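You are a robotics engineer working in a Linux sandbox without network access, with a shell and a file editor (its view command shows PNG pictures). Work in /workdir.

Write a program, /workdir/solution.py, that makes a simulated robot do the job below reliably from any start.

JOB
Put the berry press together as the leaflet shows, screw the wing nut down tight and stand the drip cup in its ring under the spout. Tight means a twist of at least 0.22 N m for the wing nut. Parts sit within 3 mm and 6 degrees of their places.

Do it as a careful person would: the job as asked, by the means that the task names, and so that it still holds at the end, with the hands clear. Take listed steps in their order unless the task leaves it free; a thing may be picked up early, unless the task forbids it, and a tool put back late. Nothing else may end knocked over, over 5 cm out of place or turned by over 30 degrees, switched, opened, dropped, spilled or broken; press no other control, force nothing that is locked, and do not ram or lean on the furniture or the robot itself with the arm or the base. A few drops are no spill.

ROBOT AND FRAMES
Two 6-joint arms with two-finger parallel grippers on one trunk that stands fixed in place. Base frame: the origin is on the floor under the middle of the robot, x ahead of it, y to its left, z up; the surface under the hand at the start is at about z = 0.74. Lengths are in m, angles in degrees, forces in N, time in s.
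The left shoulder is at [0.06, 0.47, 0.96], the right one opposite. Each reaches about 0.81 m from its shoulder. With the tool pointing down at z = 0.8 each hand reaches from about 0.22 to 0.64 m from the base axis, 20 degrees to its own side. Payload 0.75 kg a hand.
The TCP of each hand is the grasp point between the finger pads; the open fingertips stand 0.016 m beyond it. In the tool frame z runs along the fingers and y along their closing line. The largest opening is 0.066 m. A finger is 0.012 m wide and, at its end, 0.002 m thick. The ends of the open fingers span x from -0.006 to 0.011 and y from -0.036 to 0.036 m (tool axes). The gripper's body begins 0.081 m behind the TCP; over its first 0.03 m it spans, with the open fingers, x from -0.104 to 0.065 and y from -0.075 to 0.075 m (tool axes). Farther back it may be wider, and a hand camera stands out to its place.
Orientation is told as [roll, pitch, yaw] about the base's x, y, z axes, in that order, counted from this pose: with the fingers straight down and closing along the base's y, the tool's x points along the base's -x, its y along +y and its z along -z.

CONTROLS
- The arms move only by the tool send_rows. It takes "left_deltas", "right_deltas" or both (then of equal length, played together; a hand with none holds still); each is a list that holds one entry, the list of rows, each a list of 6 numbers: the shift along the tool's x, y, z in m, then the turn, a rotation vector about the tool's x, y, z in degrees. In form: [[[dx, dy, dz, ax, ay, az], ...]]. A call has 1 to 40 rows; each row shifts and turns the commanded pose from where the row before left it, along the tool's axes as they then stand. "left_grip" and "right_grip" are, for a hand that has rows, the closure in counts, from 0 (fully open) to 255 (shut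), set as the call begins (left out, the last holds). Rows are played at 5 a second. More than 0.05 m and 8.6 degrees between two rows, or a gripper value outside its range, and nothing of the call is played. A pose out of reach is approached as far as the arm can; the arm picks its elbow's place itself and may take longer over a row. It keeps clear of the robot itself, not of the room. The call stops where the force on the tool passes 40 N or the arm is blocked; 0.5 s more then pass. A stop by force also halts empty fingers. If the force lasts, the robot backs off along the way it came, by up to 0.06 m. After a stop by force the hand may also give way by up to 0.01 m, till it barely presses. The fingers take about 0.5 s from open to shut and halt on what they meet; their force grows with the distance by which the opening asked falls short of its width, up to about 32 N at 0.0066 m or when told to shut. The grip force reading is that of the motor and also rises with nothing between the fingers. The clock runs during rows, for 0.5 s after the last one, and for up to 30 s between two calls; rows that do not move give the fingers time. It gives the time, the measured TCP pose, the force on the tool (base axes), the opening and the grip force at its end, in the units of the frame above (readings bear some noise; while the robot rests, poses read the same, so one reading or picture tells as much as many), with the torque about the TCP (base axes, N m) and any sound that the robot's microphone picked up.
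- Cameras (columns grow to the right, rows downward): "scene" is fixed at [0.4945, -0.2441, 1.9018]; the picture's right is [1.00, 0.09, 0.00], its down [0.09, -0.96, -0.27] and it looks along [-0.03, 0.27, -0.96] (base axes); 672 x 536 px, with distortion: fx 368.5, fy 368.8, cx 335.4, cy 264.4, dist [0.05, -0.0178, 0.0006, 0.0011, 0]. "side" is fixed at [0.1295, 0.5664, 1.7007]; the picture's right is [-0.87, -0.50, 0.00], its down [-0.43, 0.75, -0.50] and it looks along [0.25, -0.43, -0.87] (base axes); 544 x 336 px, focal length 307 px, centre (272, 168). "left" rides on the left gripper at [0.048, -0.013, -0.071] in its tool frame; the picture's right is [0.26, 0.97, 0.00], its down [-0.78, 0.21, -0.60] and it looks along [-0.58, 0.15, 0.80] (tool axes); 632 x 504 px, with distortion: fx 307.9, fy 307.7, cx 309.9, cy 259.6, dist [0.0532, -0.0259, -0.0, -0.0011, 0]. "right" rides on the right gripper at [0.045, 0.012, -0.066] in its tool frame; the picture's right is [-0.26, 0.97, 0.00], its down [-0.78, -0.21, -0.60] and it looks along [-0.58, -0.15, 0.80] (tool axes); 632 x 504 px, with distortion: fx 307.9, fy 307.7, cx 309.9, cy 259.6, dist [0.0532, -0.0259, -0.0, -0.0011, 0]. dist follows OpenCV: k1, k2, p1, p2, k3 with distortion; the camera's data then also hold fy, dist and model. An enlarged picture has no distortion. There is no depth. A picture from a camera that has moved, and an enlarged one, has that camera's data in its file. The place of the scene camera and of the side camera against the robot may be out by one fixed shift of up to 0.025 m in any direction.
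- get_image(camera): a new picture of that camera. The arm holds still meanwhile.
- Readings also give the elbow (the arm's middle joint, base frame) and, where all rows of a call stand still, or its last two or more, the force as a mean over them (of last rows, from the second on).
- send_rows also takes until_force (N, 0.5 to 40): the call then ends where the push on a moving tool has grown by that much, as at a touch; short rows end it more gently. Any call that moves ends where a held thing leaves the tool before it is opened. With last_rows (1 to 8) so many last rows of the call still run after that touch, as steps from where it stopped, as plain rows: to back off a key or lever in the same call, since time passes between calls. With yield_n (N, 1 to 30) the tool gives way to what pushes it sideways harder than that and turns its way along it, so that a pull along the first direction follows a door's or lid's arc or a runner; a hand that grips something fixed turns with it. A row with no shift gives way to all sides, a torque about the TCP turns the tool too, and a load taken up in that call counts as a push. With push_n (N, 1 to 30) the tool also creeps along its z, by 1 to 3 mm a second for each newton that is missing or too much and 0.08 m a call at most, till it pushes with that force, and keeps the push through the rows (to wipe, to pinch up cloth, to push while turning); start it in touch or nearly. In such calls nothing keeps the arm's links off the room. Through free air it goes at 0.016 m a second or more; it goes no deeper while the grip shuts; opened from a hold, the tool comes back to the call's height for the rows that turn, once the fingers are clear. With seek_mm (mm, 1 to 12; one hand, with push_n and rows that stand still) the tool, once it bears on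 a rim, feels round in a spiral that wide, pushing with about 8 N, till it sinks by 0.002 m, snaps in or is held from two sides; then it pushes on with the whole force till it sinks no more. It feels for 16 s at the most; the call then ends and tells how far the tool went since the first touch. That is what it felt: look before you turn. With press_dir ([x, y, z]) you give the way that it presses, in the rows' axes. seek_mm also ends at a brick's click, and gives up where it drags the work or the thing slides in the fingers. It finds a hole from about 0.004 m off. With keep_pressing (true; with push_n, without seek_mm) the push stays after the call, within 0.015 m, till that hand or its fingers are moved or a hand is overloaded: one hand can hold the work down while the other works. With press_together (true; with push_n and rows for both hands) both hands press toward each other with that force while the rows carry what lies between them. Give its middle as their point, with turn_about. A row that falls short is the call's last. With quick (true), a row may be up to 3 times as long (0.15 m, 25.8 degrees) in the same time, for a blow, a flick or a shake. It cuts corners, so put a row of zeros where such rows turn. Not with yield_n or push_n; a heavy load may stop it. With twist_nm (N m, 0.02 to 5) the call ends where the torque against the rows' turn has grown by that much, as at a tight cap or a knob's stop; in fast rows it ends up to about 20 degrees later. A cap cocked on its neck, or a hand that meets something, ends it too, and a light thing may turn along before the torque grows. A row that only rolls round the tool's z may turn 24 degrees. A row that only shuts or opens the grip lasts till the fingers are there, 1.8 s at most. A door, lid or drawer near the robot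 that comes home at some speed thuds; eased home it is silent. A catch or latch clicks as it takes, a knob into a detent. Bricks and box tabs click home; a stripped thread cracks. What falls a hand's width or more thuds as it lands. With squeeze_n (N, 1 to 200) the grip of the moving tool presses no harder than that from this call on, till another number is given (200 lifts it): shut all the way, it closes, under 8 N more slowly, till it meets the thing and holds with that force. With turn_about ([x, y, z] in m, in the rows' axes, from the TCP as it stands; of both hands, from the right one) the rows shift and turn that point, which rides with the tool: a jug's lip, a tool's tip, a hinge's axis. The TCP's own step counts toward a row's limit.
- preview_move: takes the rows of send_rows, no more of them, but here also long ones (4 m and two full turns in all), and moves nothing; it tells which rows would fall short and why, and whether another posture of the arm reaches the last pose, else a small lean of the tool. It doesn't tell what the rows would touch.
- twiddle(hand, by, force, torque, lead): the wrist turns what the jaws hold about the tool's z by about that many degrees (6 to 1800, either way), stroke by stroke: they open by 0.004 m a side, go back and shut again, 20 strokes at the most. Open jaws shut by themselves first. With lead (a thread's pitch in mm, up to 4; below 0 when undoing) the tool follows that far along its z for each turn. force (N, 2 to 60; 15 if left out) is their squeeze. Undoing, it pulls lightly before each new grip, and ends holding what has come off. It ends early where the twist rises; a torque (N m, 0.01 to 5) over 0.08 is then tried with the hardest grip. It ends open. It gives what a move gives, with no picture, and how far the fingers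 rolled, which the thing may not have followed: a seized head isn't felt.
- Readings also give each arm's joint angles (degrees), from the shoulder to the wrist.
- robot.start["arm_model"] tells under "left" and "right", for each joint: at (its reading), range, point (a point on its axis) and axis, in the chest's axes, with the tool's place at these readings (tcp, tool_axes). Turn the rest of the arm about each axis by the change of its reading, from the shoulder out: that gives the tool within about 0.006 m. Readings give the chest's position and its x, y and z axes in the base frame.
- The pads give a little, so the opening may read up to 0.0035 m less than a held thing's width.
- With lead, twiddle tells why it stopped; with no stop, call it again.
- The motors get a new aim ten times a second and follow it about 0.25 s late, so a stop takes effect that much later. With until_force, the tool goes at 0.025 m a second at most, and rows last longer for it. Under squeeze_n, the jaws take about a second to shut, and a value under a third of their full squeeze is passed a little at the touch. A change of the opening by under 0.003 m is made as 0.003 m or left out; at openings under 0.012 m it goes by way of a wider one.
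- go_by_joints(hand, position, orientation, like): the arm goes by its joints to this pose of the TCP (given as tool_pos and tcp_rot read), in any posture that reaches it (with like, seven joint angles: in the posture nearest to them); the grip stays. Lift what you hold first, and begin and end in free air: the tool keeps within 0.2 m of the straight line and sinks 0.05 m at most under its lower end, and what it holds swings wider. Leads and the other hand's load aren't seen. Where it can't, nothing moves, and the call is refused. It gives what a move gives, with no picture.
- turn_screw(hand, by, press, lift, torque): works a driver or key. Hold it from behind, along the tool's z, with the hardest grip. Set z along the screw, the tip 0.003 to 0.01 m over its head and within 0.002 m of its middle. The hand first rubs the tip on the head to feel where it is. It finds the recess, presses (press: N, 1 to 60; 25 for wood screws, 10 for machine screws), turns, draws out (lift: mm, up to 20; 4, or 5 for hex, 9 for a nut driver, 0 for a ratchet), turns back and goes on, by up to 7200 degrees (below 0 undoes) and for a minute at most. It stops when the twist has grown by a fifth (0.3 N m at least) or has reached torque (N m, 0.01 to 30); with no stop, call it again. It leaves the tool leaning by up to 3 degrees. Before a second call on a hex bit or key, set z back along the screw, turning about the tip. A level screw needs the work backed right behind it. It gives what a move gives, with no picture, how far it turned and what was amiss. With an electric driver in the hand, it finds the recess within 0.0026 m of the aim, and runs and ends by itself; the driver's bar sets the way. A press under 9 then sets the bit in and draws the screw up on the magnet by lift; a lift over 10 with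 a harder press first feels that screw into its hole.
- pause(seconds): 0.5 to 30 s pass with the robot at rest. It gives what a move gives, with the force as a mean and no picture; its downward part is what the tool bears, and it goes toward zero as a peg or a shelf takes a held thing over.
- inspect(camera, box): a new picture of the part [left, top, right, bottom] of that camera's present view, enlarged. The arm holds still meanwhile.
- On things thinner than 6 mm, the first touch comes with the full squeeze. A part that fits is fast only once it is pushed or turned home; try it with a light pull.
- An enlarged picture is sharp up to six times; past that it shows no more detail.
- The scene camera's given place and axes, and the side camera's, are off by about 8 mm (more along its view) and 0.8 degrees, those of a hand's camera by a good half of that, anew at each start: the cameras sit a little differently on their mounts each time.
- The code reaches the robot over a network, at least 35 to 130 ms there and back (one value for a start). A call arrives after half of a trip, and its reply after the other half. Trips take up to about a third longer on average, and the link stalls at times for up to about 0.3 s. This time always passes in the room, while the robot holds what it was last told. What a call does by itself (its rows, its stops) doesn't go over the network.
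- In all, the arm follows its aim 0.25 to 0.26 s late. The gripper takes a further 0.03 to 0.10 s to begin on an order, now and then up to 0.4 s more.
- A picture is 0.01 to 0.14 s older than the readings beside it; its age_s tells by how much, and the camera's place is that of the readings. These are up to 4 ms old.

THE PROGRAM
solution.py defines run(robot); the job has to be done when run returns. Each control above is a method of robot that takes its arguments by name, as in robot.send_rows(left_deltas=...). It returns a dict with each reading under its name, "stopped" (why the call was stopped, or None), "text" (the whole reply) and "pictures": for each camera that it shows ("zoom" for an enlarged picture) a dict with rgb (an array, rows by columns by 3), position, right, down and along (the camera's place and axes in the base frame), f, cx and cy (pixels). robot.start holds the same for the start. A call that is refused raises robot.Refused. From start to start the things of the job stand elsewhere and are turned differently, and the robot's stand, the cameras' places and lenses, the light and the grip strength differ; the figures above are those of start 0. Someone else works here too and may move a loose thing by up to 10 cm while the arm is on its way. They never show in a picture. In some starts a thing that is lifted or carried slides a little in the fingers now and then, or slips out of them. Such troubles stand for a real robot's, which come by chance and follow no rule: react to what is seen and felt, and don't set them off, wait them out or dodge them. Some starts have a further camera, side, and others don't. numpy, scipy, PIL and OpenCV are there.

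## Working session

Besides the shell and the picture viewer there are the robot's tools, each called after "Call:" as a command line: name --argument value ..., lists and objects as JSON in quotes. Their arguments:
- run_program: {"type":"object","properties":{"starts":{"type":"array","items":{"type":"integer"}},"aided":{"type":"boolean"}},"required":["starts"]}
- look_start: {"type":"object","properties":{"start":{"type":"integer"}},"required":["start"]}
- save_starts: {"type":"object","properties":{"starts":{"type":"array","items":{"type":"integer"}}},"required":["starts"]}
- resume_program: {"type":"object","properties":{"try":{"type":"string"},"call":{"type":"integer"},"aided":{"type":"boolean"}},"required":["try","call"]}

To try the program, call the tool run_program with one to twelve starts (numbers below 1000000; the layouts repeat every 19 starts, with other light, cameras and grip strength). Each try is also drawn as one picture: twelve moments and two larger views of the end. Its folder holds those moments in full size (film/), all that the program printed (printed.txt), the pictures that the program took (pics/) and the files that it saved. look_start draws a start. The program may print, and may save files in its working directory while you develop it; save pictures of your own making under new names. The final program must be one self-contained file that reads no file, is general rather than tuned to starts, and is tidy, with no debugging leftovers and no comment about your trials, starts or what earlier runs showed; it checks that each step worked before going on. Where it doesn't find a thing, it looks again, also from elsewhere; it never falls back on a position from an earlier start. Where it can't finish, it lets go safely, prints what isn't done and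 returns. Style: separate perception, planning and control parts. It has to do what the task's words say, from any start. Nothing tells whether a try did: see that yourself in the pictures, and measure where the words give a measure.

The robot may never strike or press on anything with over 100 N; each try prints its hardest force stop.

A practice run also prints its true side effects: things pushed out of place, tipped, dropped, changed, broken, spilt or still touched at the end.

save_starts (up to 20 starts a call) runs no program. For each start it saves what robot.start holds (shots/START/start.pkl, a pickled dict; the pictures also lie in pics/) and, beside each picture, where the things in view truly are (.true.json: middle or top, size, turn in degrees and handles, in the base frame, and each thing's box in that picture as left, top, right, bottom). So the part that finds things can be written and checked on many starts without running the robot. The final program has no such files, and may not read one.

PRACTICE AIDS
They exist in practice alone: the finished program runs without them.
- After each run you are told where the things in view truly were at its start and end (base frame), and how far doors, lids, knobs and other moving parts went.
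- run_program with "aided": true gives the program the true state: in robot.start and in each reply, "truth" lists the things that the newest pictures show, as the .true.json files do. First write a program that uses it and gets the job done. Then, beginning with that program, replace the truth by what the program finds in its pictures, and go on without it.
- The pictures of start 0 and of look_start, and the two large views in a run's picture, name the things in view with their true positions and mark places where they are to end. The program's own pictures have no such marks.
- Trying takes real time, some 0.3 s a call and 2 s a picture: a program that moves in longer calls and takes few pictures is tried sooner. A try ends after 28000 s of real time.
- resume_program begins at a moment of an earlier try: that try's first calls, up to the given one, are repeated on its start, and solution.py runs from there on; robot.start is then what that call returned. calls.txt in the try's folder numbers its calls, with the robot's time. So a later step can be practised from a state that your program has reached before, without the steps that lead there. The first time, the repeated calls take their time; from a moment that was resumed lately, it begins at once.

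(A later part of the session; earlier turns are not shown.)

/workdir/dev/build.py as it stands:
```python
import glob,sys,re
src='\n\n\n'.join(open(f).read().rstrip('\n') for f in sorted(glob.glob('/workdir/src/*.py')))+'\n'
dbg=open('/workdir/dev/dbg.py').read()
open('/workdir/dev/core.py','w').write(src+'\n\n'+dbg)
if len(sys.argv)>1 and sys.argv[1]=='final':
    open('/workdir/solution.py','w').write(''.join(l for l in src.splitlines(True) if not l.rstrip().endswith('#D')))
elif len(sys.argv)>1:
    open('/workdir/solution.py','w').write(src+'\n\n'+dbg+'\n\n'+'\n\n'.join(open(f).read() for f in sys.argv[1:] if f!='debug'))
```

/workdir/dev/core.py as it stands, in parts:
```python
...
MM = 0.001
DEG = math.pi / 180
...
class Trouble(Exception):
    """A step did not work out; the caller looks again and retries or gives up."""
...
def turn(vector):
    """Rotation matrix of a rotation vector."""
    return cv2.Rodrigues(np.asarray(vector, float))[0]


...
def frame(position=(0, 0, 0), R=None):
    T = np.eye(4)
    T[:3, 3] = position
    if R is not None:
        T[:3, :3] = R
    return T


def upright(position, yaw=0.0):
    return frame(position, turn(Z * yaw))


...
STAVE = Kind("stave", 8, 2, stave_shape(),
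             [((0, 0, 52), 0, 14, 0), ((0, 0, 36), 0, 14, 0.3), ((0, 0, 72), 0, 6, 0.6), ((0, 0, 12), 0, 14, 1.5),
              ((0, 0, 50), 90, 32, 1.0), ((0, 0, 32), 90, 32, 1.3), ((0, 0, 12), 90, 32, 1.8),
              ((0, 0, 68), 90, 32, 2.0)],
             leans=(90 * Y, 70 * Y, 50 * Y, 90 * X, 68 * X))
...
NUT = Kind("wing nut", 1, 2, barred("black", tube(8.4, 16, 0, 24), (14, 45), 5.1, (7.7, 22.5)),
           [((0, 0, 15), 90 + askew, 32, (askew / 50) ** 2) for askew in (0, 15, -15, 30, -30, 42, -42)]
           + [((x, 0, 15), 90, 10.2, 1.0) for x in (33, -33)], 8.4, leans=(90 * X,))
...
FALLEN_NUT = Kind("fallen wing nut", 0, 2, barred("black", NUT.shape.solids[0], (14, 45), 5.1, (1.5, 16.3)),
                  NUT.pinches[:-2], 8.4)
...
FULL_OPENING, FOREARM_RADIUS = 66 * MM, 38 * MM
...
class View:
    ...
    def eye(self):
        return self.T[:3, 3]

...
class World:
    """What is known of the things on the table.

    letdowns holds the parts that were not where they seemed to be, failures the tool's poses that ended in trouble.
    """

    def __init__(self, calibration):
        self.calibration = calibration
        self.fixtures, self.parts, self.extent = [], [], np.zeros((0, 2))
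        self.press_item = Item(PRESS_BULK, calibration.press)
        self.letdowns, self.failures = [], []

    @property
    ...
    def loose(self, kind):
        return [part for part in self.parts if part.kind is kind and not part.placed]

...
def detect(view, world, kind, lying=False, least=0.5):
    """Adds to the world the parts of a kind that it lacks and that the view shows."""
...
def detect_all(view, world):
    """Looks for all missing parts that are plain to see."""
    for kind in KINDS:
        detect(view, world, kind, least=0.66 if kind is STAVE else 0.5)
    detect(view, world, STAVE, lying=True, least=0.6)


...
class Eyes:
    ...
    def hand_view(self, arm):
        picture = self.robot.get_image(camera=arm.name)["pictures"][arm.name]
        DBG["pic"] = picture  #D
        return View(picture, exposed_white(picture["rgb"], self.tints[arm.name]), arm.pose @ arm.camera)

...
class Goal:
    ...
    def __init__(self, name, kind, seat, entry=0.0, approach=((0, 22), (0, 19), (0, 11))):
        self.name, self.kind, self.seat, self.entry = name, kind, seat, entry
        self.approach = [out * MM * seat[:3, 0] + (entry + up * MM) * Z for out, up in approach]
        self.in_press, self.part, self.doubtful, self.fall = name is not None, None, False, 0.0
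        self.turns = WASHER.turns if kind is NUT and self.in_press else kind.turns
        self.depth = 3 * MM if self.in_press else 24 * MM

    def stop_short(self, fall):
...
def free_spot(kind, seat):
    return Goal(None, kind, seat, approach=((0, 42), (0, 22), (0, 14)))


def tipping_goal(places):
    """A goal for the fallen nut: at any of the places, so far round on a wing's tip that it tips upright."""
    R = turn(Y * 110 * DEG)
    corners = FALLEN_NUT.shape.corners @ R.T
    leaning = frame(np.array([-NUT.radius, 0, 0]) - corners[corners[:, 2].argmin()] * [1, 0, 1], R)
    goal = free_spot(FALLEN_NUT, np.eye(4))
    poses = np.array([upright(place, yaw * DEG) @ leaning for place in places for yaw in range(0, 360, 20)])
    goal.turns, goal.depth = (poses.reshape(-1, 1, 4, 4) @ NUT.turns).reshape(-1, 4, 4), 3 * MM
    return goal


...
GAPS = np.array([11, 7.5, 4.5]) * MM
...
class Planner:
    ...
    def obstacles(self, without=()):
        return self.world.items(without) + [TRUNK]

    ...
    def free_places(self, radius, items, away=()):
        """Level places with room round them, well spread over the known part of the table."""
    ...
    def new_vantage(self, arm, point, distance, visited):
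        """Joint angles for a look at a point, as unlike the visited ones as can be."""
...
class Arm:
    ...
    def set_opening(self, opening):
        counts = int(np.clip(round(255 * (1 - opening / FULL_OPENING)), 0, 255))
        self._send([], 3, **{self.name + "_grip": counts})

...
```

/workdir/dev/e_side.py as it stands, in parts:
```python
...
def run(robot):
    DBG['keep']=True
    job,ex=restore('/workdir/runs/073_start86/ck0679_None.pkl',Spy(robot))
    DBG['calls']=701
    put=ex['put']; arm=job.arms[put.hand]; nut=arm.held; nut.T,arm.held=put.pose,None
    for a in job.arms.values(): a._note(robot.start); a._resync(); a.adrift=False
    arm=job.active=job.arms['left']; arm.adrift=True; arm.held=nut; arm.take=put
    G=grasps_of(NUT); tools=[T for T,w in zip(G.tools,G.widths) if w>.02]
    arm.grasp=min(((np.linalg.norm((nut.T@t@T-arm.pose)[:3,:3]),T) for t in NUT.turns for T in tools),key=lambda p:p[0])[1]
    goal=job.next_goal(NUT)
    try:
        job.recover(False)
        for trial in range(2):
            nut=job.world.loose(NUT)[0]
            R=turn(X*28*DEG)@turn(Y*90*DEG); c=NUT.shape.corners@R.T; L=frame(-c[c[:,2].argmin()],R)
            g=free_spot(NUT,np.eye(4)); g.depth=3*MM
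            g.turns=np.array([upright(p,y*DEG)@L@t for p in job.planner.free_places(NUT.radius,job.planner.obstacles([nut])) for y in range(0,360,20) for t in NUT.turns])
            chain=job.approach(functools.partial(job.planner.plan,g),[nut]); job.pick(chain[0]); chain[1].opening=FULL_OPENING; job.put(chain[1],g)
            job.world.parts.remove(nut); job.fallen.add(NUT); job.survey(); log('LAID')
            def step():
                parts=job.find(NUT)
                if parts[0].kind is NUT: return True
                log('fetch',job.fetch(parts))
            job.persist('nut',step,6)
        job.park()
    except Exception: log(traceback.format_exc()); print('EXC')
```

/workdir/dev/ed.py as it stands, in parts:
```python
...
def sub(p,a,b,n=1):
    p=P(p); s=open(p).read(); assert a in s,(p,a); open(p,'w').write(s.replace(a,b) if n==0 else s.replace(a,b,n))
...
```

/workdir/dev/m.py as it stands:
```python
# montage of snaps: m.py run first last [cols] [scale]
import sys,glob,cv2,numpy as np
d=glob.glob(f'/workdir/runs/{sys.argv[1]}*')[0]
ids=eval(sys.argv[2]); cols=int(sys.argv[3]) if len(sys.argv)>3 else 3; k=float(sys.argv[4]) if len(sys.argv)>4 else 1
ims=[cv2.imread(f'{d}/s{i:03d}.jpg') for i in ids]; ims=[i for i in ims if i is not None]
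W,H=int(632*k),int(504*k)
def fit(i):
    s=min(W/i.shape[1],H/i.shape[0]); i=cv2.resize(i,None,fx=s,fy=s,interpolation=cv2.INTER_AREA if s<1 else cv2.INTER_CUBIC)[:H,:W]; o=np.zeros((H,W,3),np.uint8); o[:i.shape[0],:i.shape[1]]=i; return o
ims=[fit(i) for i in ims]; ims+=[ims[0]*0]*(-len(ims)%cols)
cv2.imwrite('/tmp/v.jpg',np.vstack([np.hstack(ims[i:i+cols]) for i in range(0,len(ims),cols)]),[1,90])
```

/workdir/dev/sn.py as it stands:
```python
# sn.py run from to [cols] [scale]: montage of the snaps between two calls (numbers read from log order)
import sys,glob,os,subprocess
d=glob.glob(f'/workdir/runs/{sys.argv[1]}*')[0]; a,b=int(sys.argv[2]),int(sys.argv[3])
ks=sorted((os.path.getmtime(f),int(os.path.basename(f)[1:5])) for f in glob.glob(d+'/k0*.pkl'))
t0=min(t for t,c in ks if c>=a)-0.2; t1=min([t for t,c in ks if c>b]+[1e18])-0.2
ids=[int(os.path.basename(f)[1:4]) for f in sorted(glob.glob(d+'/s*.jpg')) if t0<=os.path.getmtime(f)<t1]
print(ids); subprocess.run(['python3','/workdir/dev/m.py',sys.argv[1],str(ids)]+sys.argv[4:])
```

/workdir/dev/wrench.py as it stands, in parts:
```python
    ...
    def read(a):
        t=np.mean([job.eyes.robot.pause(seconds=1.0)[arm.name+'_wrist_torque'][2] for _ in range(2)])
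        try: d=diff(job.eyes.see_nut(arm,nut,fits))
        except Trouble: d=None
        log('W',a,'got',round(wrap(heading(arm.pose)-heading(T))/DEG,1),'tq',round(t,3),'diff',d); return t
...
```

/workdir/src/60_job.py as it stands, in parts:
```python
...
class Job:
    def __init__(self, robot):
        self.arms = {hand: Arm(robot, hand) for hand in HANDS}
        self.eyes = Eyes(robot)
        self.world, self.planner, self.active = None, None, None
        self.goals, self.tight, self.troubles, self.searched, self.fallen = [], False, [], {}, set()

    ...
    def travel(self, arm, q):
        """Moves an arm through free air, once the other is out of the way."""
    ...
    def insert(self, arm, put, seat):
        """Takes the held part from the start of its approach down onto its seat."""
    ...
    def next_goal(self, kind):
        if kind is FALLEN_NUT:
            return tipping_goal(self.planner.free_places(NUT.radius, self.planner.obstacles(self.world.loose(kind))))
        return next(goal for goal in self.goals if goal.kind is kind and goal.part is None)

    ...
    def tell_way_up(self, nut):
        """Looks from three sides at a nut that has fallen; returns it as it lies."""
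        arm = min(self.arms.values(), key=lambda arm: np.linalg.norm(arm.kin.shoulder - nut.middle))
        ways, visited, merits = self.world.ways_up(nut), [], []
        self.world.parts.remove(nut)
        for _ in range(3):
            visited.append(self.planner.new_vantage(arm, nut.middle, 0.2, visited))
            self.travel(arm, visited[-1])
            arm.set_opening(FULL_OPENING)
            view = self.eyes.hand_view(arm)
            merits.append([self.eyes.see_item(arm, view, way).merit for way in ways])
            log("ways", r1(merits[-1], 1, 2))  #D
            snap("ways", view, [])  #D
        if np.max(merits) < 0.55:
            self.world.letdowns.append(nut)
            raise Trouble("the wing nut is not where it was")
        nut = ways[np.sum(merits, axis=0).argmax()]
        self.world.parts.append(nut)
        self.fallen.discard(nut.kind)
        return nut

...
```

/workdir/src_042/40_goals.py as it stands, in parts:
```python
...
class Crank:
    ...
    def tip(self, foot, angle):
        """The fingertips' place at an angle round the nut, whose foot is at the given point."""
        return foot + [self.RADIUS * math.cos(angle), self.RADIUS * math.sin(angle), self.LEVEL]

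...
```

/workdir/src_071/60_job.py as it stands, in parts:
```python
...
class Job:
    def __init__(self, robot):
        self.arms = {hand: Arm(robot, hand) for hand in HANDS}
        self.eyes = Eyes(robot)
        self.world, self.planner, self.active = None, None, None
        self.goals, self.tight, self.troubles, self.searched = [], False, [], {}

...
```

```bash
cd /workdir && ls runs/075_start86 | head -60 | tr '\n' ' '; grep -n "=====\|chain\|release\|down \|closed\|TROUBLE\|ways\|slip\|LAID" runs/075_start86/log.txt | cut -c1-260 | head -50; sed -n 96,116p src/20_models.py
```

```text
calls.txt ck0710_None.pkl ck0759_None.pkl ck0839_None.pkl ck0902_None.pkl film film.png k0707_look.pkl k0710_look.pkl k0743_part.pkl k0746_part.pkl k0756_look.pkl k0759_look.pkl k0818_part.pkl k0821_part.pkl k0831_look.pkl k0836_look.pkl k0839_look.pkl k0883_part.pkl k0886_part.pkl k0896_look.pkl k0899_look.pkl k0902_look.pkl log.txt pics printed.txt s001.jpg s002.jpg s003.jpg s004.jpg s005.jpg s006.jpg s007.jpg s008.jpg s009.jpg s010.jpg s011.jpg s012.jpg s013.jpg s014.jpg s015.jpg s016.jpg s017.jpg s018.jpg s019.jpg s020.jpg s021.jpg s022.jpg s023.jpg s024.jpg s025.jpg s026.jpg s027.jpg s028.jpg s029.jpg s030.jpg s031.jpg s032.jpg s033.jpg s034.jpg 4:[19 c707] slip [-0.1, 0.1, -0.4]mm [0.9, 0.1, -0.1]deg
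12:[37 c716] down [-2.8, -3.3, -3.2]mm [-0.0, 0.6, 0.5]deg
13:[38 c717] release [-2.9, -3.3, -2.9]mm [-0.3, 0.7, 0.0]deg [3.1, -1.3, 8.3]
20:[61 c740] ===== at[32,60]:l 0.6 w32z15 t45 o54 > spot[0,0]:l 1.3 w32z15 t-46 o47
22:[66 c743] chain at[32,60]:l 0.6 w32z15 t45 o54 > spot[0,0]:l 1.3 w32z15 t-46 o47
25:[72 c751] closed [30.6, 32.0] [-0.13, 0.03, 0.1] [1.9, 1.8, 3.4] 21.1
27:[86 c756] slip [-0.2, 0.3, -0.4]mm [2.4, -0.2, 0.2]deg
34:[97 c764] down [2.4, -0.1, 2.8]mm [0.4, 0.6, -0.2]deg
35:[98 c765] release [3.8, -1.3, 1.4]mm [-0.0, 0.2, -0.0]deg [-5.3, 1.9, 9.3]
39:[120 c786] LAID
43:[165 c807] ways [0.47, 0.49, 0.58, 0.76]
44:[172 c811] ways [0.45, 0.44, 0.57, 0.8]
45:[179 c815] ways [0.49, 0.49, 0.59, 0.85]
46:[179 c815] ===== at[37,59]:l 1.1 w24z12 t-34 o46 > spot[0,0]:l 0.7 w24z12 t48 o66
48:[184 c818] chain at[37,59]:l 1.3 w24z12 t-35 o46 > spot[0,0]:l 0.8 w24z12 t53 o66
51:[191 c826] closed [23.8, 24.0] [-0.07, 0.0, -0.08] [-1.6, -0.8, 3.2] 20.5
53:[204 c831] slip [2.2, 0.4, -0.0]mm [0.9, 0.1, -7.7]deg
56:[224 c836] slip [-1.1, 0.1, 0.1]mm [-0.2, -0.3, -3.4]deg
62:[241 c843] down [-6.4, -2.2, -7.4]mm [0.8, 0.5, -0.6]deg
63:[242 c844] release [-6.7, 0.1, -5.5]mm [0.5, 0.2, -0.0]deg [4.7, 3.1, 11.9]
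68:[285 c871] ways [0.64, 0.59, 0.7, 0.89]
69:[291 c875] ways [0.5, 0.51, 0.74, 0.86]
70:[301 c880] ways [0.62, 0.54, 0.7, 0.91]
71:[302 c880] ===== at[42,-15]:r 0.6 w24z12 t-31 o46 > spot[0,0]:r 1.0 w24z12 t57 o66
73:[307 c883] chain at[42,-16]:r 0.6 w24z12 t-31 o46 > spot[0,0]:r 0.7 w24z12 t48 o66
76:[312 c891] closed [24.1, 24.0] [-0.01, 0.16, 0.17] [-0.6, -1.2, 2.5] 21.3
78:[322 c896] slip [3.6, 2.4, 0.2]mm [1.3, -0.4, 2.4]deg
81:[325 c899] slip [0.2, 0.1, 0.2]mm [0.4, 0.0, 0.0]deg
87:[340 c906] down [3.6, 2.0, 0.7]mm [-0.3, 0.2, -0.2]deg
88:[341 c907] release [3.7, 2.1, 0.9]mm [-0.3, 0.1, -0.2]deg [-0.7, 6.3, 12.2]
93:[374 c928] TROUBLE nut the left hand cannot get a view
100:[436 c966] ways [0.34, 0.35, 0.46, 0.49]
101:[445 c971] ways [0.19, 0.2, 0.27, 0.33]
102:[451 c974] ways [0.39, 0.43, 0.42, 0.39]
103:[451 c974] TROUBLE nut the wing nut is not where it was
110:[498 c1010] TROUBLE nut the left hand cannot get a view
117:[547 c1044] TROUBLE nut the left hand cannot get a view
             [((0, 0, 50), None, 34, 0)], 8.5, leans=(120 * Y,))
SPACER = Kind("spacer block", 2, 0, Shape({"brown": [tube(9, 25, 0, 11)]}, 2 * MM), [((0, 0, 8.5), None, 50, 0)], 9)
WASHER = Kind("thrust washer", 1, 0, Shape({"brass": [tube(8.8, 18, 0, 8)]}, 2 * MM), [((0, 0, 7), None, 36, 0)], 8.8)
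NUT = Kind("wing nut", 1, 2, barred("black", tube(8.4, 16, 0, 24), (14, 45), 5.1, (7.7, 22.5)),
           [((0, 0, 15), 90 + askew, 32, (askew / 50) ** 2) for askew in (0, 15, -15, 30, -30, 42, -42)]
           + [((x, 0, 15), 90, 10.2, 1.0) for x in (33, -33)], 8.4, leans=(90 * X,))
CUP = Kind("drip cup", 1, 0, Shape({"pale": [tube(23.8, 27, 1.8, 33.5), tube(0, 25, 0, 3)]}, 2.5 * MM),
           [((0, 0, 24), None, 54, 0), ((25.4, 0, 29), 0, 3.2, 5.0)], leans=(90 * Y,))
KINDS = (PLATE, SIEVE, CUP, SPACER, WASHER, NUT, HOOP, STAVE)  # those that are easiest to tell come first

# A nut that does not stand the right way up is reckoned in the frame that it has when upside down.
# On its side, it can be pinched by the flat faces of its hub.
FALLEN_NUT = Kind("fallen wing nut", 0, 2, barred("black", NUT.shape.solids[0], (14, 45), 5.1, (1.5, 16.3)),
                  NUT.pinches[:-2], 8.4)
ON_SIDE = frame(16 * MM * Z, turn(X * 90 * DEG))
SIDE_PINCHES = [((0, -12, 25), closing, 24, 0) for closing in (90, 270)]

# The gripper, in the tool frame. PAD is the middle of the patch that holds a part.
PAD, FINGERTIP = np.array([3.5, 0, 9]) * MM, np.array([3.6, 0, 16]) * MM
FULL_OPENING, FOREARM_RADIUS = 66 * MM, 38 * MM
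BULGES = np.array([(53, 0, -82), (-104, 0, -116), (0, 66, -88), (0, -66, -88)]) * MM
```

```bash
cd /workdir && grep -n "FALLEN_NUT\|ON_SIDE\|SIDE_PINCHES" src/*.py; grep -n "FALLEN_NUT" -B22 -A14 src/42_planner.py | cut -d- -f2- | sed -n 1,130p; cat dev/dry_side.py
```

```text
src/20_models.py:108:FALLEN_NUT = Kind("fallen wing nut", 0, 2, barred("black", NUT.shape.solids[0], (14, 45), 5.1, (1.5, 16.3)),
src/20_models.py:110:ON_SIDE = frame(16 * MM * Z, turn(X * 90 * DEG))
src/20_models.py:111:SIDE_PINCHES = [((0, -12, 25), closing, 24, 0) for closing in (90, 270)]
src/36_world.py:116:        for kind, roll in ((NUT, 0), (FALLEN_NUT, 0), (FALLEN_NUT, 90), (FALLEN_NUT, -90)):
src/40_goals.py:59:    corners = FALLEN_NUT.shape.corners @ R.T
src/40_goals.py:61:    goal = free_spot(FALLEN_NUT, np.eye(4))
src/42_planner.py:79:    pinches += [(ON_SIDE, *pinch) for pinch in SIDE_PINCHES if kind is FALLEN_NUT]
src/42_planner.py:290:        gaps = 2 * GAPS if kind is FALLEN_NUT else GAPS[1:]
src/60_job.py:440:        if kind is FALLEN_NUT:
def crowding(kin, tools, opening, items):
    """Cost of the arm's nearness to things at the poses. It may come close to what is under the fingertips."""
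    points, radii = arm_at(kin, tools, opening)
    points = np.array([points, points + 4.5 * MM * Z]).reshape(2, -1, 3)
    touch, gap = clearance(points, np.tile(radii, len(tools)), items, enough=10 * MM)
    if touch < 0.4 * MM or gap < 1.2 * MM:
        return NEVER
    return (max(5 * MM - gap, 0) / (3 * MM)) ** 2 + (10 * MM - gap) / (16 * MM)


class Grasps:
    """Ways to hold a part: poses of the tool in the part's frame, widths and costs."""

    def __init__(self, rows):
        self.tools, self.widths, self.costs = map(np.array, zip(*rows))


@functools.lru_cache(maxsize=None)
def grasps_of(kind, firm=False):
    """Each pinch of a kind of part, with the tool tilted about the line along which it closes."""
    rows, body = [], Item(kind.shape, np.eye(4))
    pinches = [(np.eye(4), *pinch) for pinch in (FIRM_PINCHES if firm else kind.pinches)]
79:    pinches += [(ON_SIDE, *pinch) for pinch in SIDE_PINCHES if kind is FALLEN_NUT]
    tilts = np.arange(-135, 136, 7.5) if kind is STAVE else np.arange(-60, 61, 5)
    for (stance, point, closing, width, cost), tilt in itertools.product(pinches, tilts * DEG):
        across = turn(Z * (closing or 0) * DEG) @ X
        ahead = turn(across * tilt) @ -Z
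        R, pad = np.c_[np.cross(across, ahead), across, ahead], np.array(point) * MM
        pad[2] = max(pad[2], (1.6 + 7 * math.cos(tilt) + 5 * abs(math.sin(tilt))) * MM)
        if kind is STAVE and closing and abs(tilt) > 25 * DEG:
            pad[0] = -3 * MM * np.sign(ahead[0])
        tool = inverse(stance) @ frame(pad - R @ PAD, R)
        if clearance(*hand_at([tool], (width + 3) * MM), [body], -NEVER)[0] > 0:
            out_of_sight = apply(inverse(tool), body.middle)[0] < -40 * MM
            rows.append((tool, width * MM, cost + 1.5 * out_of_sight))
    return Grasps(rows)

-
            tool = hold.tool(pose)
            swivelled = tool @ inverse(hold.grasp)
            if hold.skew and (kind is STAVE and pose[2, 2] > 0.5 and hold.width > 20 * MM
                              or clearance(apply(swivelled, kind.points) + 3 * MM * Z, 0.0, others) < 1 * MM):
                return NEVER
            cost = self.find_room(hold, tool, others + [Item(kind.shape, pose)], GAPS)
            return cost + self.find_lift(hold, tool, swivelled, others) if cost < NEVER else NEVER

        skews = np.array([0, 13, -13, 26, -26, 39, -39] if kind in (STAVE, HOOP) else [0]) * DEG
        return self.holds(hands, grasps_of(kind, self.firm), parts, [part.T @ kind.turns for part in parts], [], check,
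                          skews)

    def take_cost(self, part):
        return cheapest_chain([self.takes([part]).as_takes()])[1]

    def puts(self, goals, items, hands=HANDS, grasps=None):
        """The holds that set a part down at one of the goals, which differ only in their seats.

        A stave that is held by the narrow edges of its tenon is too wobbly for its pocket. From a part that is
        left to slide down, the fingers barely open and go straight up; for one that is to tip over, they open wide.
        """
        kind, way = goals[0].kind, goals[0].way()
290:        gaps = 2 * GAPS if kind is FALLEN_NUT else GAPS[1:]

        def check(hold):
            kin, tool = self.kinematics[hold.hand], hold.tool(hold.pose)
            wobbly = kind is STAVE and hold.width > 20 * MM and apply(hold.grasp, PAD)[2] > SHOULDER
            if wobbly and hold.site.in_press or flips(kin, np.array(way) @ tool):
                return NEVER
            if hold.site.fall:
                hold.opening, hold.room = hold.width + 4.5 * MM, Z
                return crowding(kin, np.array([np.eye(4), *way]) @ tool, hold.opening, items)
            cost = self.find_room(hold, tool, items + [Item(kind.shape, hold.pose)], gaps)
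            return max(cost, crowding(kin, np.array(way) @ tool, hold.width, items)) if cost < NEVER else NEVER

        return self.holds(hands, grasps or grasps_of(kind, self.firm), goals,
                          [goal.seat @ goal.turns for goal in goals], way, check)
import sys; sys.path.insert(0,'dev')
from dry import *
for s in eval(sys.argv[1]):
  for kind,lean in ((NUT,90*X),(CUP,90*Y),(PLATE,120*Y)):
    w=load(s%19); j=Dry(w,9); r=np.random.default_rng(s)
    j.goals=[g for step in leaflet_goals(w.press) for g in step]
    for g in j.goals:
        if g.kind is kind: break
        p=w.loose(g.kind)[0]; p.T=g.seat; p.placed=True; g.part=p
    nut=w.loose(kind)[0]
    if kind is NUT: nut.kind,nut.shape=FALLEN_NUT,FALLEN_NUT.shape
    for _ in range(60):
        R=turn(Z*r.uniform(0,6.28))@turn(lean*DEG)
        T=w.rest(nut.kind,frame(nut.middle+np.r_[r.uniform(-.05,.05,2),0]-R@nut.shape.middle,R),9*Z)
        p=apply(T,nut.kind.points); p[:,2]=np.maximum(p[:,2],p[:,2].min()+.004)
        if clearance(p,0.,w.items([nut]))>.001: nut.T=T; break
    t=time.time(); res='??'
    for k in range(5):
        if not j.fetch([nut]): res='NO WAY'; break
        if nut.placed or kind is NUT and nut.T[2,2]<-.2: res='ok'; break
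    print(s,kind.name,res,k+1,r1(T[:2,3],100,0),f'{time.time()-t:.0f}s',flush=True)
```

```bash
cd /workdir && cp -r src src_075 && export OMP_NUM_THREADS=1 && python3 - <<'E'
import sys; sys.path.insert(0,'dev')
from ed import *
sub('40','''def tipping_goal(places):
    """A goal for the fallen nut: at any of the places, so far round on a wing's tip that it tips upright."""
    R = turn(Y * 110 * DEG)
    corners = FALLEN_NUT.shape.corners @ R.T
    leaning = frame(np.array([-NUT.radius, 0, 0]) - corners[corners[:, 2].argmin()] * [1, 0, 1], R)
    goal = free_spot(FALLEN_NUT, np.eye(4))
''','''def tipping_goal(nut, places):
    """A goal for the fallen nut: at any of the places, leaning so far round that it tips upright when let go.

    From upside down it is turned over onto a wing's tip. From its side it is rolled onto the rim of its hub.
    """
    goal = free_spot(FALLEN_NUT, np.eye(4))
    goal.topples = nut.T[2, 2] > 0.5
    R = turn(Y * 110 * DEG if goal.topples else X * 140 * DEG)
    corners = FALLEN_NUT.shape.corners @ R.T
    leaning = frame(-NUT.radius * goal.topples * X - corners[corners[:, 2].argmin()] * [1, 0, 1], R)
''')
sub('40','''        self.depth = 3 * MM if self.in_press else 24 * MM
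''','''        self.depth, self.topples = 3 * MM if self.in_press else 24 * MM, False
''')
sub('42','gaps = 2 * GAPS if kind is FALLEN_NUT else GAPS[1:]','gaps = 2 * GAPS if goals[0].topples else GAPS[1:]')
sub('42','for one that is to tip over, they open wide','for one that is to topple, they open wide')
sub('60','''            return tipping_goal(self.planner.free_places(NUT.radius, self.planner.obstacles(self.world.loose(kind))))
''','''            nuts = self.world.loose(kind)
            return tipping_goal(nuts[0], self.planner.free_places(NUT.radius, self.planner.obstacles(nuts)))
''')
sub('60','''        self.goals, self.tight, self.troubles, self.searched, self.fallen = [], False, [], {}, set()''','''        self.goals, self.tight, self.troubles, self.searched = [], False, [], {}''')
s=open('src/60_job.py').read().replace('self.fallen','self.world.fallen'); open('src/60_job.py','w').write(s)
sub('36','''    letdowns holds the parts that were not where they seemed to be, failures the tool's poses that ended in trouble.
''','''    letdowns holds the parts that were not where they seemed to be, failures the tool's poses that ended in trouble,
    fallen the kinds of part that may have dropped and lie any way up.
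''')
sub('36','self.letdowns, self.failures = [], []','self.letdowns, self.failures, self.fallen = [], [], set()')
sub('37','''        detect(view, world, kind, least=0.66 if kind is STAVE else 0.5)
''','''        detect(view, world, kind, kind is NUT and kind in world.fallen, least=0.66 if kind is STAVE else 0.5)
''')
sub('60','''        self.world.parts.remove(nut)
        for _ in range(3):
            visited.append(self.planner.new_vantage(arm, nut.middle, 0.2, visited))
            self.travel(arm, visited[-1])
            arm.set_opening(FULL_OPENING)
            view = self.eyes.hand_view(arm)
            merits''','''        self.world.parts.remove(nut)
        self.world.letdowns.append(nut)
        for _ in range(3):
            visited.append(self.planner.new_vantage(arm, nut.middle, 0.2, visited))
            self.travel(arm, visited[-1])
            arm.set_opening(FULL_OPENING)
            view = self.eyes.hand_view(arm)
            merits''')
sub('60','''            self.world.letdowns.append(nut)
            raise Trouble("the wing nut is not where it was")
''','''            raise Trouble("the wing nut is not where it was")
        self.world.letdowns.remove(nut)
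''')
E
grep -n "fallen" src/*.py dev/*.py | grep -v "^src/20\|^src/40" | cut -c1-170; sed -i 's/job.fallen/job.world.fallen/' dev/e_side.py; grep -n "def restore" -A22 dev/*.py | cut -c1-200 | head -40
```

```text
src/36_world.py:24:    fallen the kinds of part that may have dropped and lie any way up.
src/36_world.py:31:        self.letdowns, self.failures, self.fallen = [], [], set()
src/37_detect.py:148:        detect(view, world, kind, kind is NUT and kind in world.fallen, least=0.66 if kind is STAVE else 0.5)
src/60_job.py:49:                self.world.fallen |= {arm.held.kind} if arm.held else set()
src/60_job.py:331:            self.world.fallen.add(part.kind)
src/60_job.py:486:            self.world.fallen.add(kind)
src/60_job.py:500:        if kind is NUT and kind in self.world.fallen:
src/60_job.py:505:        """Looks from three sides at a nut that has fallen; returns it as it lies."""
src/60_job.py:523:        self.world.fallen.discard(nut.kind)
dev/core.py:490:FALLEN_NUT = Kind("fallen wing nut", 0, 2, barred("black", NUT.shape.solids[0], (14, 45), 5.1, (1.5, 16.3)),
dev/core.py:1586:    """A goal for the fallen nut: at any of the places, so far round on a wing's tip that it tips upright."""
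dev/core.py:2465:        self.goals, self.tight, self.troubles, self.searched, self.fallen = [], False, [], {}, set()
dev/core.py:2490:                self.fallen |= {arm.held.kind} if arm.held else set()
dev/core.py:2772:            self.fallen.add(part.kind)
dev/core.py:2926:            self.fallen.add(kind)
dev/core.py:2940:        if kind is NUT and kind in self.fallen:
dev/core.py:2945:        """Looks from three sides at a nut that has fallen; returns it as it lies."""
dev/core.py:2962:        self.fallen.discard(nut.kind)
dev/dry.py:10:        s.world,s.planner,s.active,s.tight,s.troubles=w,Planner(w,KIN),None,False,[]; s.arms={}; s.fallen=set(); s.out=[]; s.n=0; s.lim=lim
dev/e_side.py:20:            job.world.parts.remove(nut); job.fallen.add(NUT); job.survey(); log('LAID')
dev/e_slip.py:7:    job.world.failures=[]; job.fallen=set()
dev/core.py:3132:def restore(path,robot):
dev/core.py-3133-    u=Upk(open(path,'rb')); u.robot=robot; job,extra,DBG['calls']=u.load(); return job,extra
dev/core.py-3134-def check_creep(arm,pic):
dev/core.py-3135-    d=step_between(arm.read_pose@arm.given_camera,camera_frame(pic))
dev/core.py-3136-    DBG['pic']=pic
dev/core.py-3137-    if np.linalg.norm(d[:3])>.35*MM: log('  creep',rs(d))
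dev/core.py-3138-def off(arm,seat): return rs(step_between(np.eye(4),inverse(seat)@arm.pose@inverse(arm.grasp)))
dev/core.py-3139-def keep_look(job,arm,v,press):
dev/core.py-3140-    P=arm.pose@inverse(arm.grasp); T=job.world.press if press is None else press.T
dev/core.py-3141-    if DBG.get('keep'): keep('look',raw=v.raw,pic={k:x for k,x in DBG['pic'].items() if k!='rgb'},T=v.T,pose=arm.pose,P=P,press=T,kind=arm.held.kind.name,truth=DBG['truth'],opening=ar
dev/core.py-3142-    snap('look',v,[(PRESS,T),(arm.held.shape,P)],job.eyes.hiding(arm,[job.world.press_item,arm.held]))
--
dev/dbg.py:52:def restore(path,robot):
dev/dbg.py-53-    u=Upk(open(path,'rb')); u.robot=robot; job,extra,DBG['calls']=u.load(); return job,extra
dev/dbg.py-54-def check_creep(arm,pic):
dev/dbg.py-55-    d=step_between(arm.read_pose@arm.given_camera,camera_frame(pic))
dev/dbg.py-56-    DBG['pic']=pic
dev/dbg.py-57-    if np.linalg.norm(d[:3])>.35*MM: log('  creep',rs(d))
dev/dbg.py-58-def off(arm,seat): return rs(step_between(np.eye(4),inverse(seat)@arm.pose@inverse(arm.grasp)))
dev/dbg.py-59-def keep_look(job,arm,v,press):
dev/dbg.py-60-    P=arm.pose@inverse(arm.grasp); T=job.world.press if press is None else press.T
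dev/dbg.py-61-    if DBG.get('keep'): keep('look',raw=v.raw,pic={k:x for k,x in DBG['pic'].items() if k!='rgb'},T=v.T,pose=arm.pose,P=P,press=T,kind=arm.held.kind.name,truth=DBG['truth'],opening=arm.o
dev/dbg.py-62-    snap('look',v,[(PRESS,T),(arm.held.shape,P)],job.eyes.hiding(arm,[job.world.press_item,arm.held]))
```

```bash
cd /workdir && export OMP_NUM_THREADS=1 && sed -i "s/s.fallen=set();/w.fallen=set();/" dev/dry.py && sed -i "s/    put=ex\['put'\]; arm=job.arms\[put.hand\]; nut=arm.held/    job.world.fallen=set()\n    for g in job.goals: g.topples=False\n&/" dev/e_side.py && python3 dev/build.py && sed -i 's/for kind,lean in ((NUT,90\*X),(CUP,90\*Y),(PLATE,120\*Y)):/for kind,lean in ((NUT,90*X),(NUT,0*X)):/' dev/dry_side.py && (timeout 200 python3 dev/dry_side.py "range(0,6)" > /tmp/a.txt 2>&1 & timeout 200 python3 dev/dry_side.py "range(6,12)" > /tmp/b.txt 2>&1; wait; cut -c1-200 /tmp/a.txt /tmp/b.txt); python3 dev/build.py dev/e_side.py
```

```text
0 wing nut ok 1 [50.0, -38.0] 1s
0 wing nut ok 1 [55.0, -29.0] 1s
1 wing nut ok 1 [72.0, -25.0] 1s
1 wing nut ok 1 [72.0, -23.0] 0s
2 wing nut ok 1 [61.0, -9.0] 1s
2 wing nut ok 1 [56.0, -15.0] 1s
3 wing nut ok 1 [48.0, -11.0] 1s
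3 wing nut ok 1 [47.0, -16.0] 1s
4 wing nut ok 1 [62.0, -36.0] 1s
4 wing nut ok 1 [58.0, -32.0] 1s
5 wing nut ok 1 [41.0, -33.0] 1s
5 wing nut ok 1 [40.0, -33.0] 0s
6 wing nut ok 1 [61.0, -11.0] 1s
6 wing nut ok 1 [61.0, -10.0] 1s
7 wing nut ok 1 [56.0, -25.0] 1s
7 wing nut ok 1 [57.0, -31.0] 1s
8 wing nut NO WAY 1 [73.0, -27.0] 1s
8 wing nut ok 3 [74.0, -27.0] 2s
9 wing nut ok 1 [48.0, -30.0] 1s
9 wing nut ok 1 [47.0, -31.0] 1s
10 wing nut ok 1 [52.0, -36.0] 0s
10 wing nut ok 1 [55.0, -44.0] 0s
11 wing nut ok 1 [71.0, -44.0] 0s
11 wing nut ok 1 [72.0, -45.0] 0s
```

Call:
resume_program --try "073_start86" --call 701

```text
start 86: the program ran to its end; ended at 1894 s after 302 calls; force stops 0; side effects: none; picture: runs/076_start86/film.png
truly, at the start (base frame, m): sieve disc middle [0.348, -0.162, 0.759], turned -90.0 degrees; basket stave middle [0.365, 0.586, 0.747], turned -109.0 degrees; basket stave middle [0.501, 0.243, 0.759], turned -90.0 degrees; basket stave middle [0.365, 0.4, 0.787], turned -1.0 degrees; basket stave middle [0.281, 0.581, 0.779], turned -170.0 degrees; basket stave middle [0.356, 0.45, 0.787], turned -179.0 degrees; basket stave middle [0.435, 0.531, 0.787], turned -29.0 degrees; basket stave middle [0.366, 0.293, 0.787], turned -142.0 degrees; basket stave middle [0.658, 0.304, 0.771], turned 174.0 degrees; steel hoop middle [0.528, 0.412, 0.765], turned -90.0 degrees; press plate middle [0.348, -0.285, 0.778], turned -90.0 degrees; spacer block middle [0.675, -0.144, 0.745], turned 108.0 degrees; spacer block middle [0.458, -0.232, 0.753], turned -90.0 degrees; thrust washer middle [0.458, -0.31, 0.76], turned -90.0 degrees; drip cup middle [0.443, -0.421, 0.757], turned 138.0 degrees; wing nut middle [0.545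, -0.401, 0.752], turned -141.0 degrees
truly, at the end (base frame, m): basket stave middle [0.383, 0.12, 0.853], turned 0.0 degrees; basket stave middle [0.438, 0.065, 0.853], turned 90.0 degrees; basket stave middle [0.493, 0.12, 0.853], turned -180.0 degrees; basket stave middle [0.399, 0.081, 0.853], turned -135.0 degrees; basket stave middle [0.399, 0.159, 0.853], turned -44.0 degrees; basket stave middle [0.477, 0.081, 0.853], turned 135.0 degrees; basket stave middle [0.477, 0.158, 0.853], turned 45.0 degrees; basket stave middle [0.438, 0.175, 0.853], turned 90.0 degrees; steel hoop middle [0.438, 0.119, 0.881], turned 91.0 degrees; press plate middle [0.439, 0.119, 0.866], turned 109.0 degrees; spacer block middle [0.439, 0.12, 0.912], turned -175.0 degrees; spacer block middle [0.438, 0.119, 0.901], turned 44.0 degrees; thrust washer middle [0.458, -0.365, 0.748], turned 60.0 degrees; drip cup middle [0.443, -0.421, 0.757], turned 138.0 degrees; wing nut middle [0.318, 0.557, 0.753], turned 142.0 degrees
nut: the left hand cannot get a view
nut: the wing nut is not where it was
```

```bash
cd /workdir; grep -n "=====\|chain\|release\|down \|closed\|TROUBLE\|ways\|slip\|LAID\|survey" runs/076_start86/log.txt | cut -c1-220 | head -70
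```

```text
4:[20 c707] slip [-0.1, 0.1, -0.4]mm [0.7, 0.1, -0.1]deg
12:[36 c716] down [-2.9, -2.3, -3.5]mm [0.3, 0.6, 0.8]deg
13:[37 c717] release [-3.1, -2.4, -3.3]mm [0.1, 0.5, 0.4]deg [3.1, -1.3, 8.3]
19:[56 c740] survey [] 16
20:[56 c740] ===== at[32,60]:l 0.6 w32z15 t45 o54 > spot[0,0]:l 1.3 w32z15 t-46 o47
22:[61 c743] chain at[32,60]:l 0.6 w32z15 t45 o54 > spot[0,0]:l 1.3 w32z15 t-46 o47
25:[66 c751] closed [30.6, 32.0] [-0.01, 0.1, -0.03] [2.3, 2.0, 2.4] 20.9
27:[81 c756] slip [-1.3, 0.6, -1.8]mm [2.0, -0.1, 0.0]deg
34:[97 c764] down [1.9, -0.7, -1.0]mm [-0.0, -0.2, 0.2]deg
35:[98 c765] release [2.2, -0.6, -1.7]mm [-0.3, -0.2, 0.3]deg [-6.2, 2.2, 8.3]
38:[126 c786] survey [('wing n', 0.55)] 16
39:[126 c786] LAID
40:[136 c790] ways [0.5, 0.5, 0.56, 0.76]
41:[144 c794] ways [0.45, 0.42, 0.51, 0.78]
42:[152 c798] ways [0.51, 0.5, 0.59, 0.76]
43:[153 c798] ===== at[36,58]:l 0.0 w24z12 t-6 o46 > spot[0,0]:l 1.2 w24z12 t50 o39
45:[160 c802] chain at[36,58]:l 0.1 w24z12 t-2 o46 > spot[0,0]:l 1.2 w24z12 t50 o39
48:[167 c810] closed [23.8, 24.0] [-0.04, -0.14, 0.03] [-2.8, -0.4, 3.8] 20.8
50:[180 c816] slip [2.1, 2.5, 0.1]mm [0.0, 1.3, -13.6]deg
53:[184 c819] slip [0.2, 0.2, -0.9]mm [-1.3, -1.2, -0.6]deg
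60:[194 c827] down [0.5, -2.1, -1.9]mm [0.9, 0.2, 0.1]deg
61:[195 c828] release [0.4, -2.0, -1.9]mm [0.9, 0.2, 0.1]deg [1.2, 5.0, 11.1]
65:[223 c849] survey [('wing n', 0.51)] 16
66:[223 c849] TROUBLE nut the left hand cannot get a view
69:[251 c866] survey [] 15
72:[278 c883] survey [('wing n', 0.54)] 16
73:[289 c887] ways [0.26, 0.34, 0.49, 0.48]
74:[297 c892] ways [0.2, 0.22, 0.26, 0.34]
75:[304 c895] ways [0.37, 0.41, 0.43, 0.41]
76:[304 c895] TROUBLE nut the wing nut is not where it was
79:[333 c914] survey [('wing n', 0.51)] 16
80:[344 c918] ways [0.75, 0.68, 0.54, 0.65]
81:[351 c922] ways [0.77, 0.72, 0.56, 0.72]
82:[360 c926] ways [0.82, 0.73, 0.72, 0.68]
83:[361 c926] ===== at[34,61]:l 0.7 w32z15 t-35 o54 > spot[0,0]:l 1.1 w32z15 t56 o47
85:[365 c929] chain at[34,61]:l 0.7 w32z15 t-34 o54 > spot[0,0]:l 1.1 w32z15 t56 o47
88:[371 c937] closed [30.6, 32.0] [0.02, -0.04, -0.03] [1.1, 1.1, 3.7] 20.6
90:[379 c942] slip [0.9, -0.3, -2.3]mm [0.3, 0.4, -0.2]deg
97:[392 c950] down [-1.5, 0.1, 1.4]mm [0.1, 0.2, 0.5]deg
98:[393 c951] release [-1.4, 0.9, -1.0]mm [0.3, 0.4, 0.4]deg [4.5, -1.3, 6.9]
101:[419 c972] survey [] 15
102:[419 c972] LAID
105:[471 c989] survey [] 16
106:[486 c993] ways [0.91, 0.65, 0.56, 0.67]
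107:[494 c997] ways [0.76, 0.69, 0.58, 0.63]
108:[501 c1001] ways [0.78, 0.7, 0.69, 0.56]
```

View /workdir/runs/076_start86/film.png

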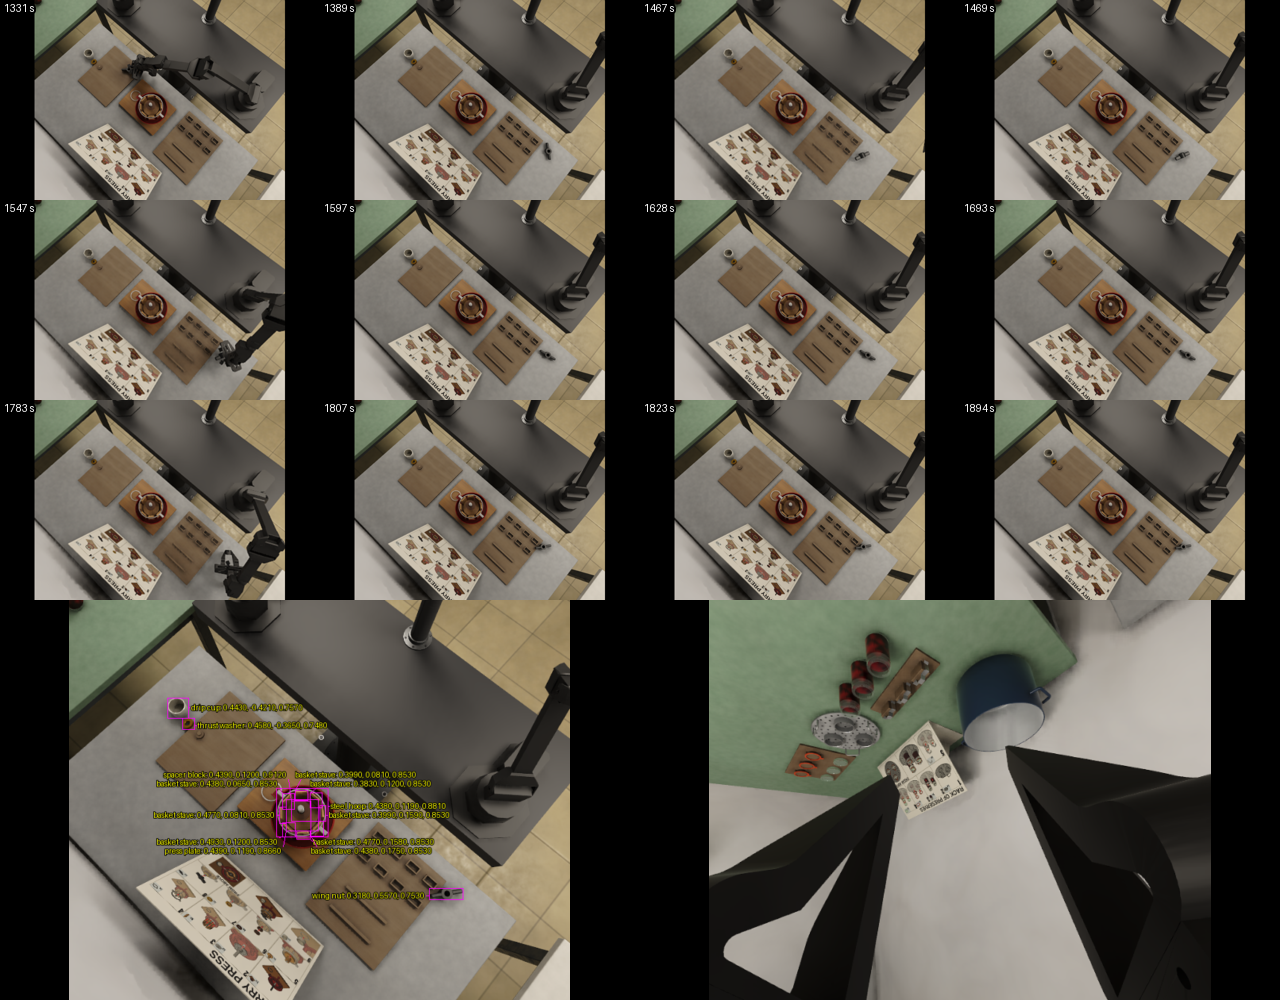

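```bash
cd /workdir && grep -n "snap.*survey\|survey.*jpg\|s0[0-9][0-9]" runs/076_start86/log.txt | grep -i survey | cut -c1-120 | head; python3 dev/sn.py 076_start86 849 914 3 0.45
```

```text
[]Traceback (most recent call last):
  File "/workdir/dev/m.py", line 9, in <module>
    ims=[fit(i) for i in ims]; ims+=[ims[0]*0]*(-len(ims)%cols)
                                     ~~~^^^
IndexError: list index out of range
```

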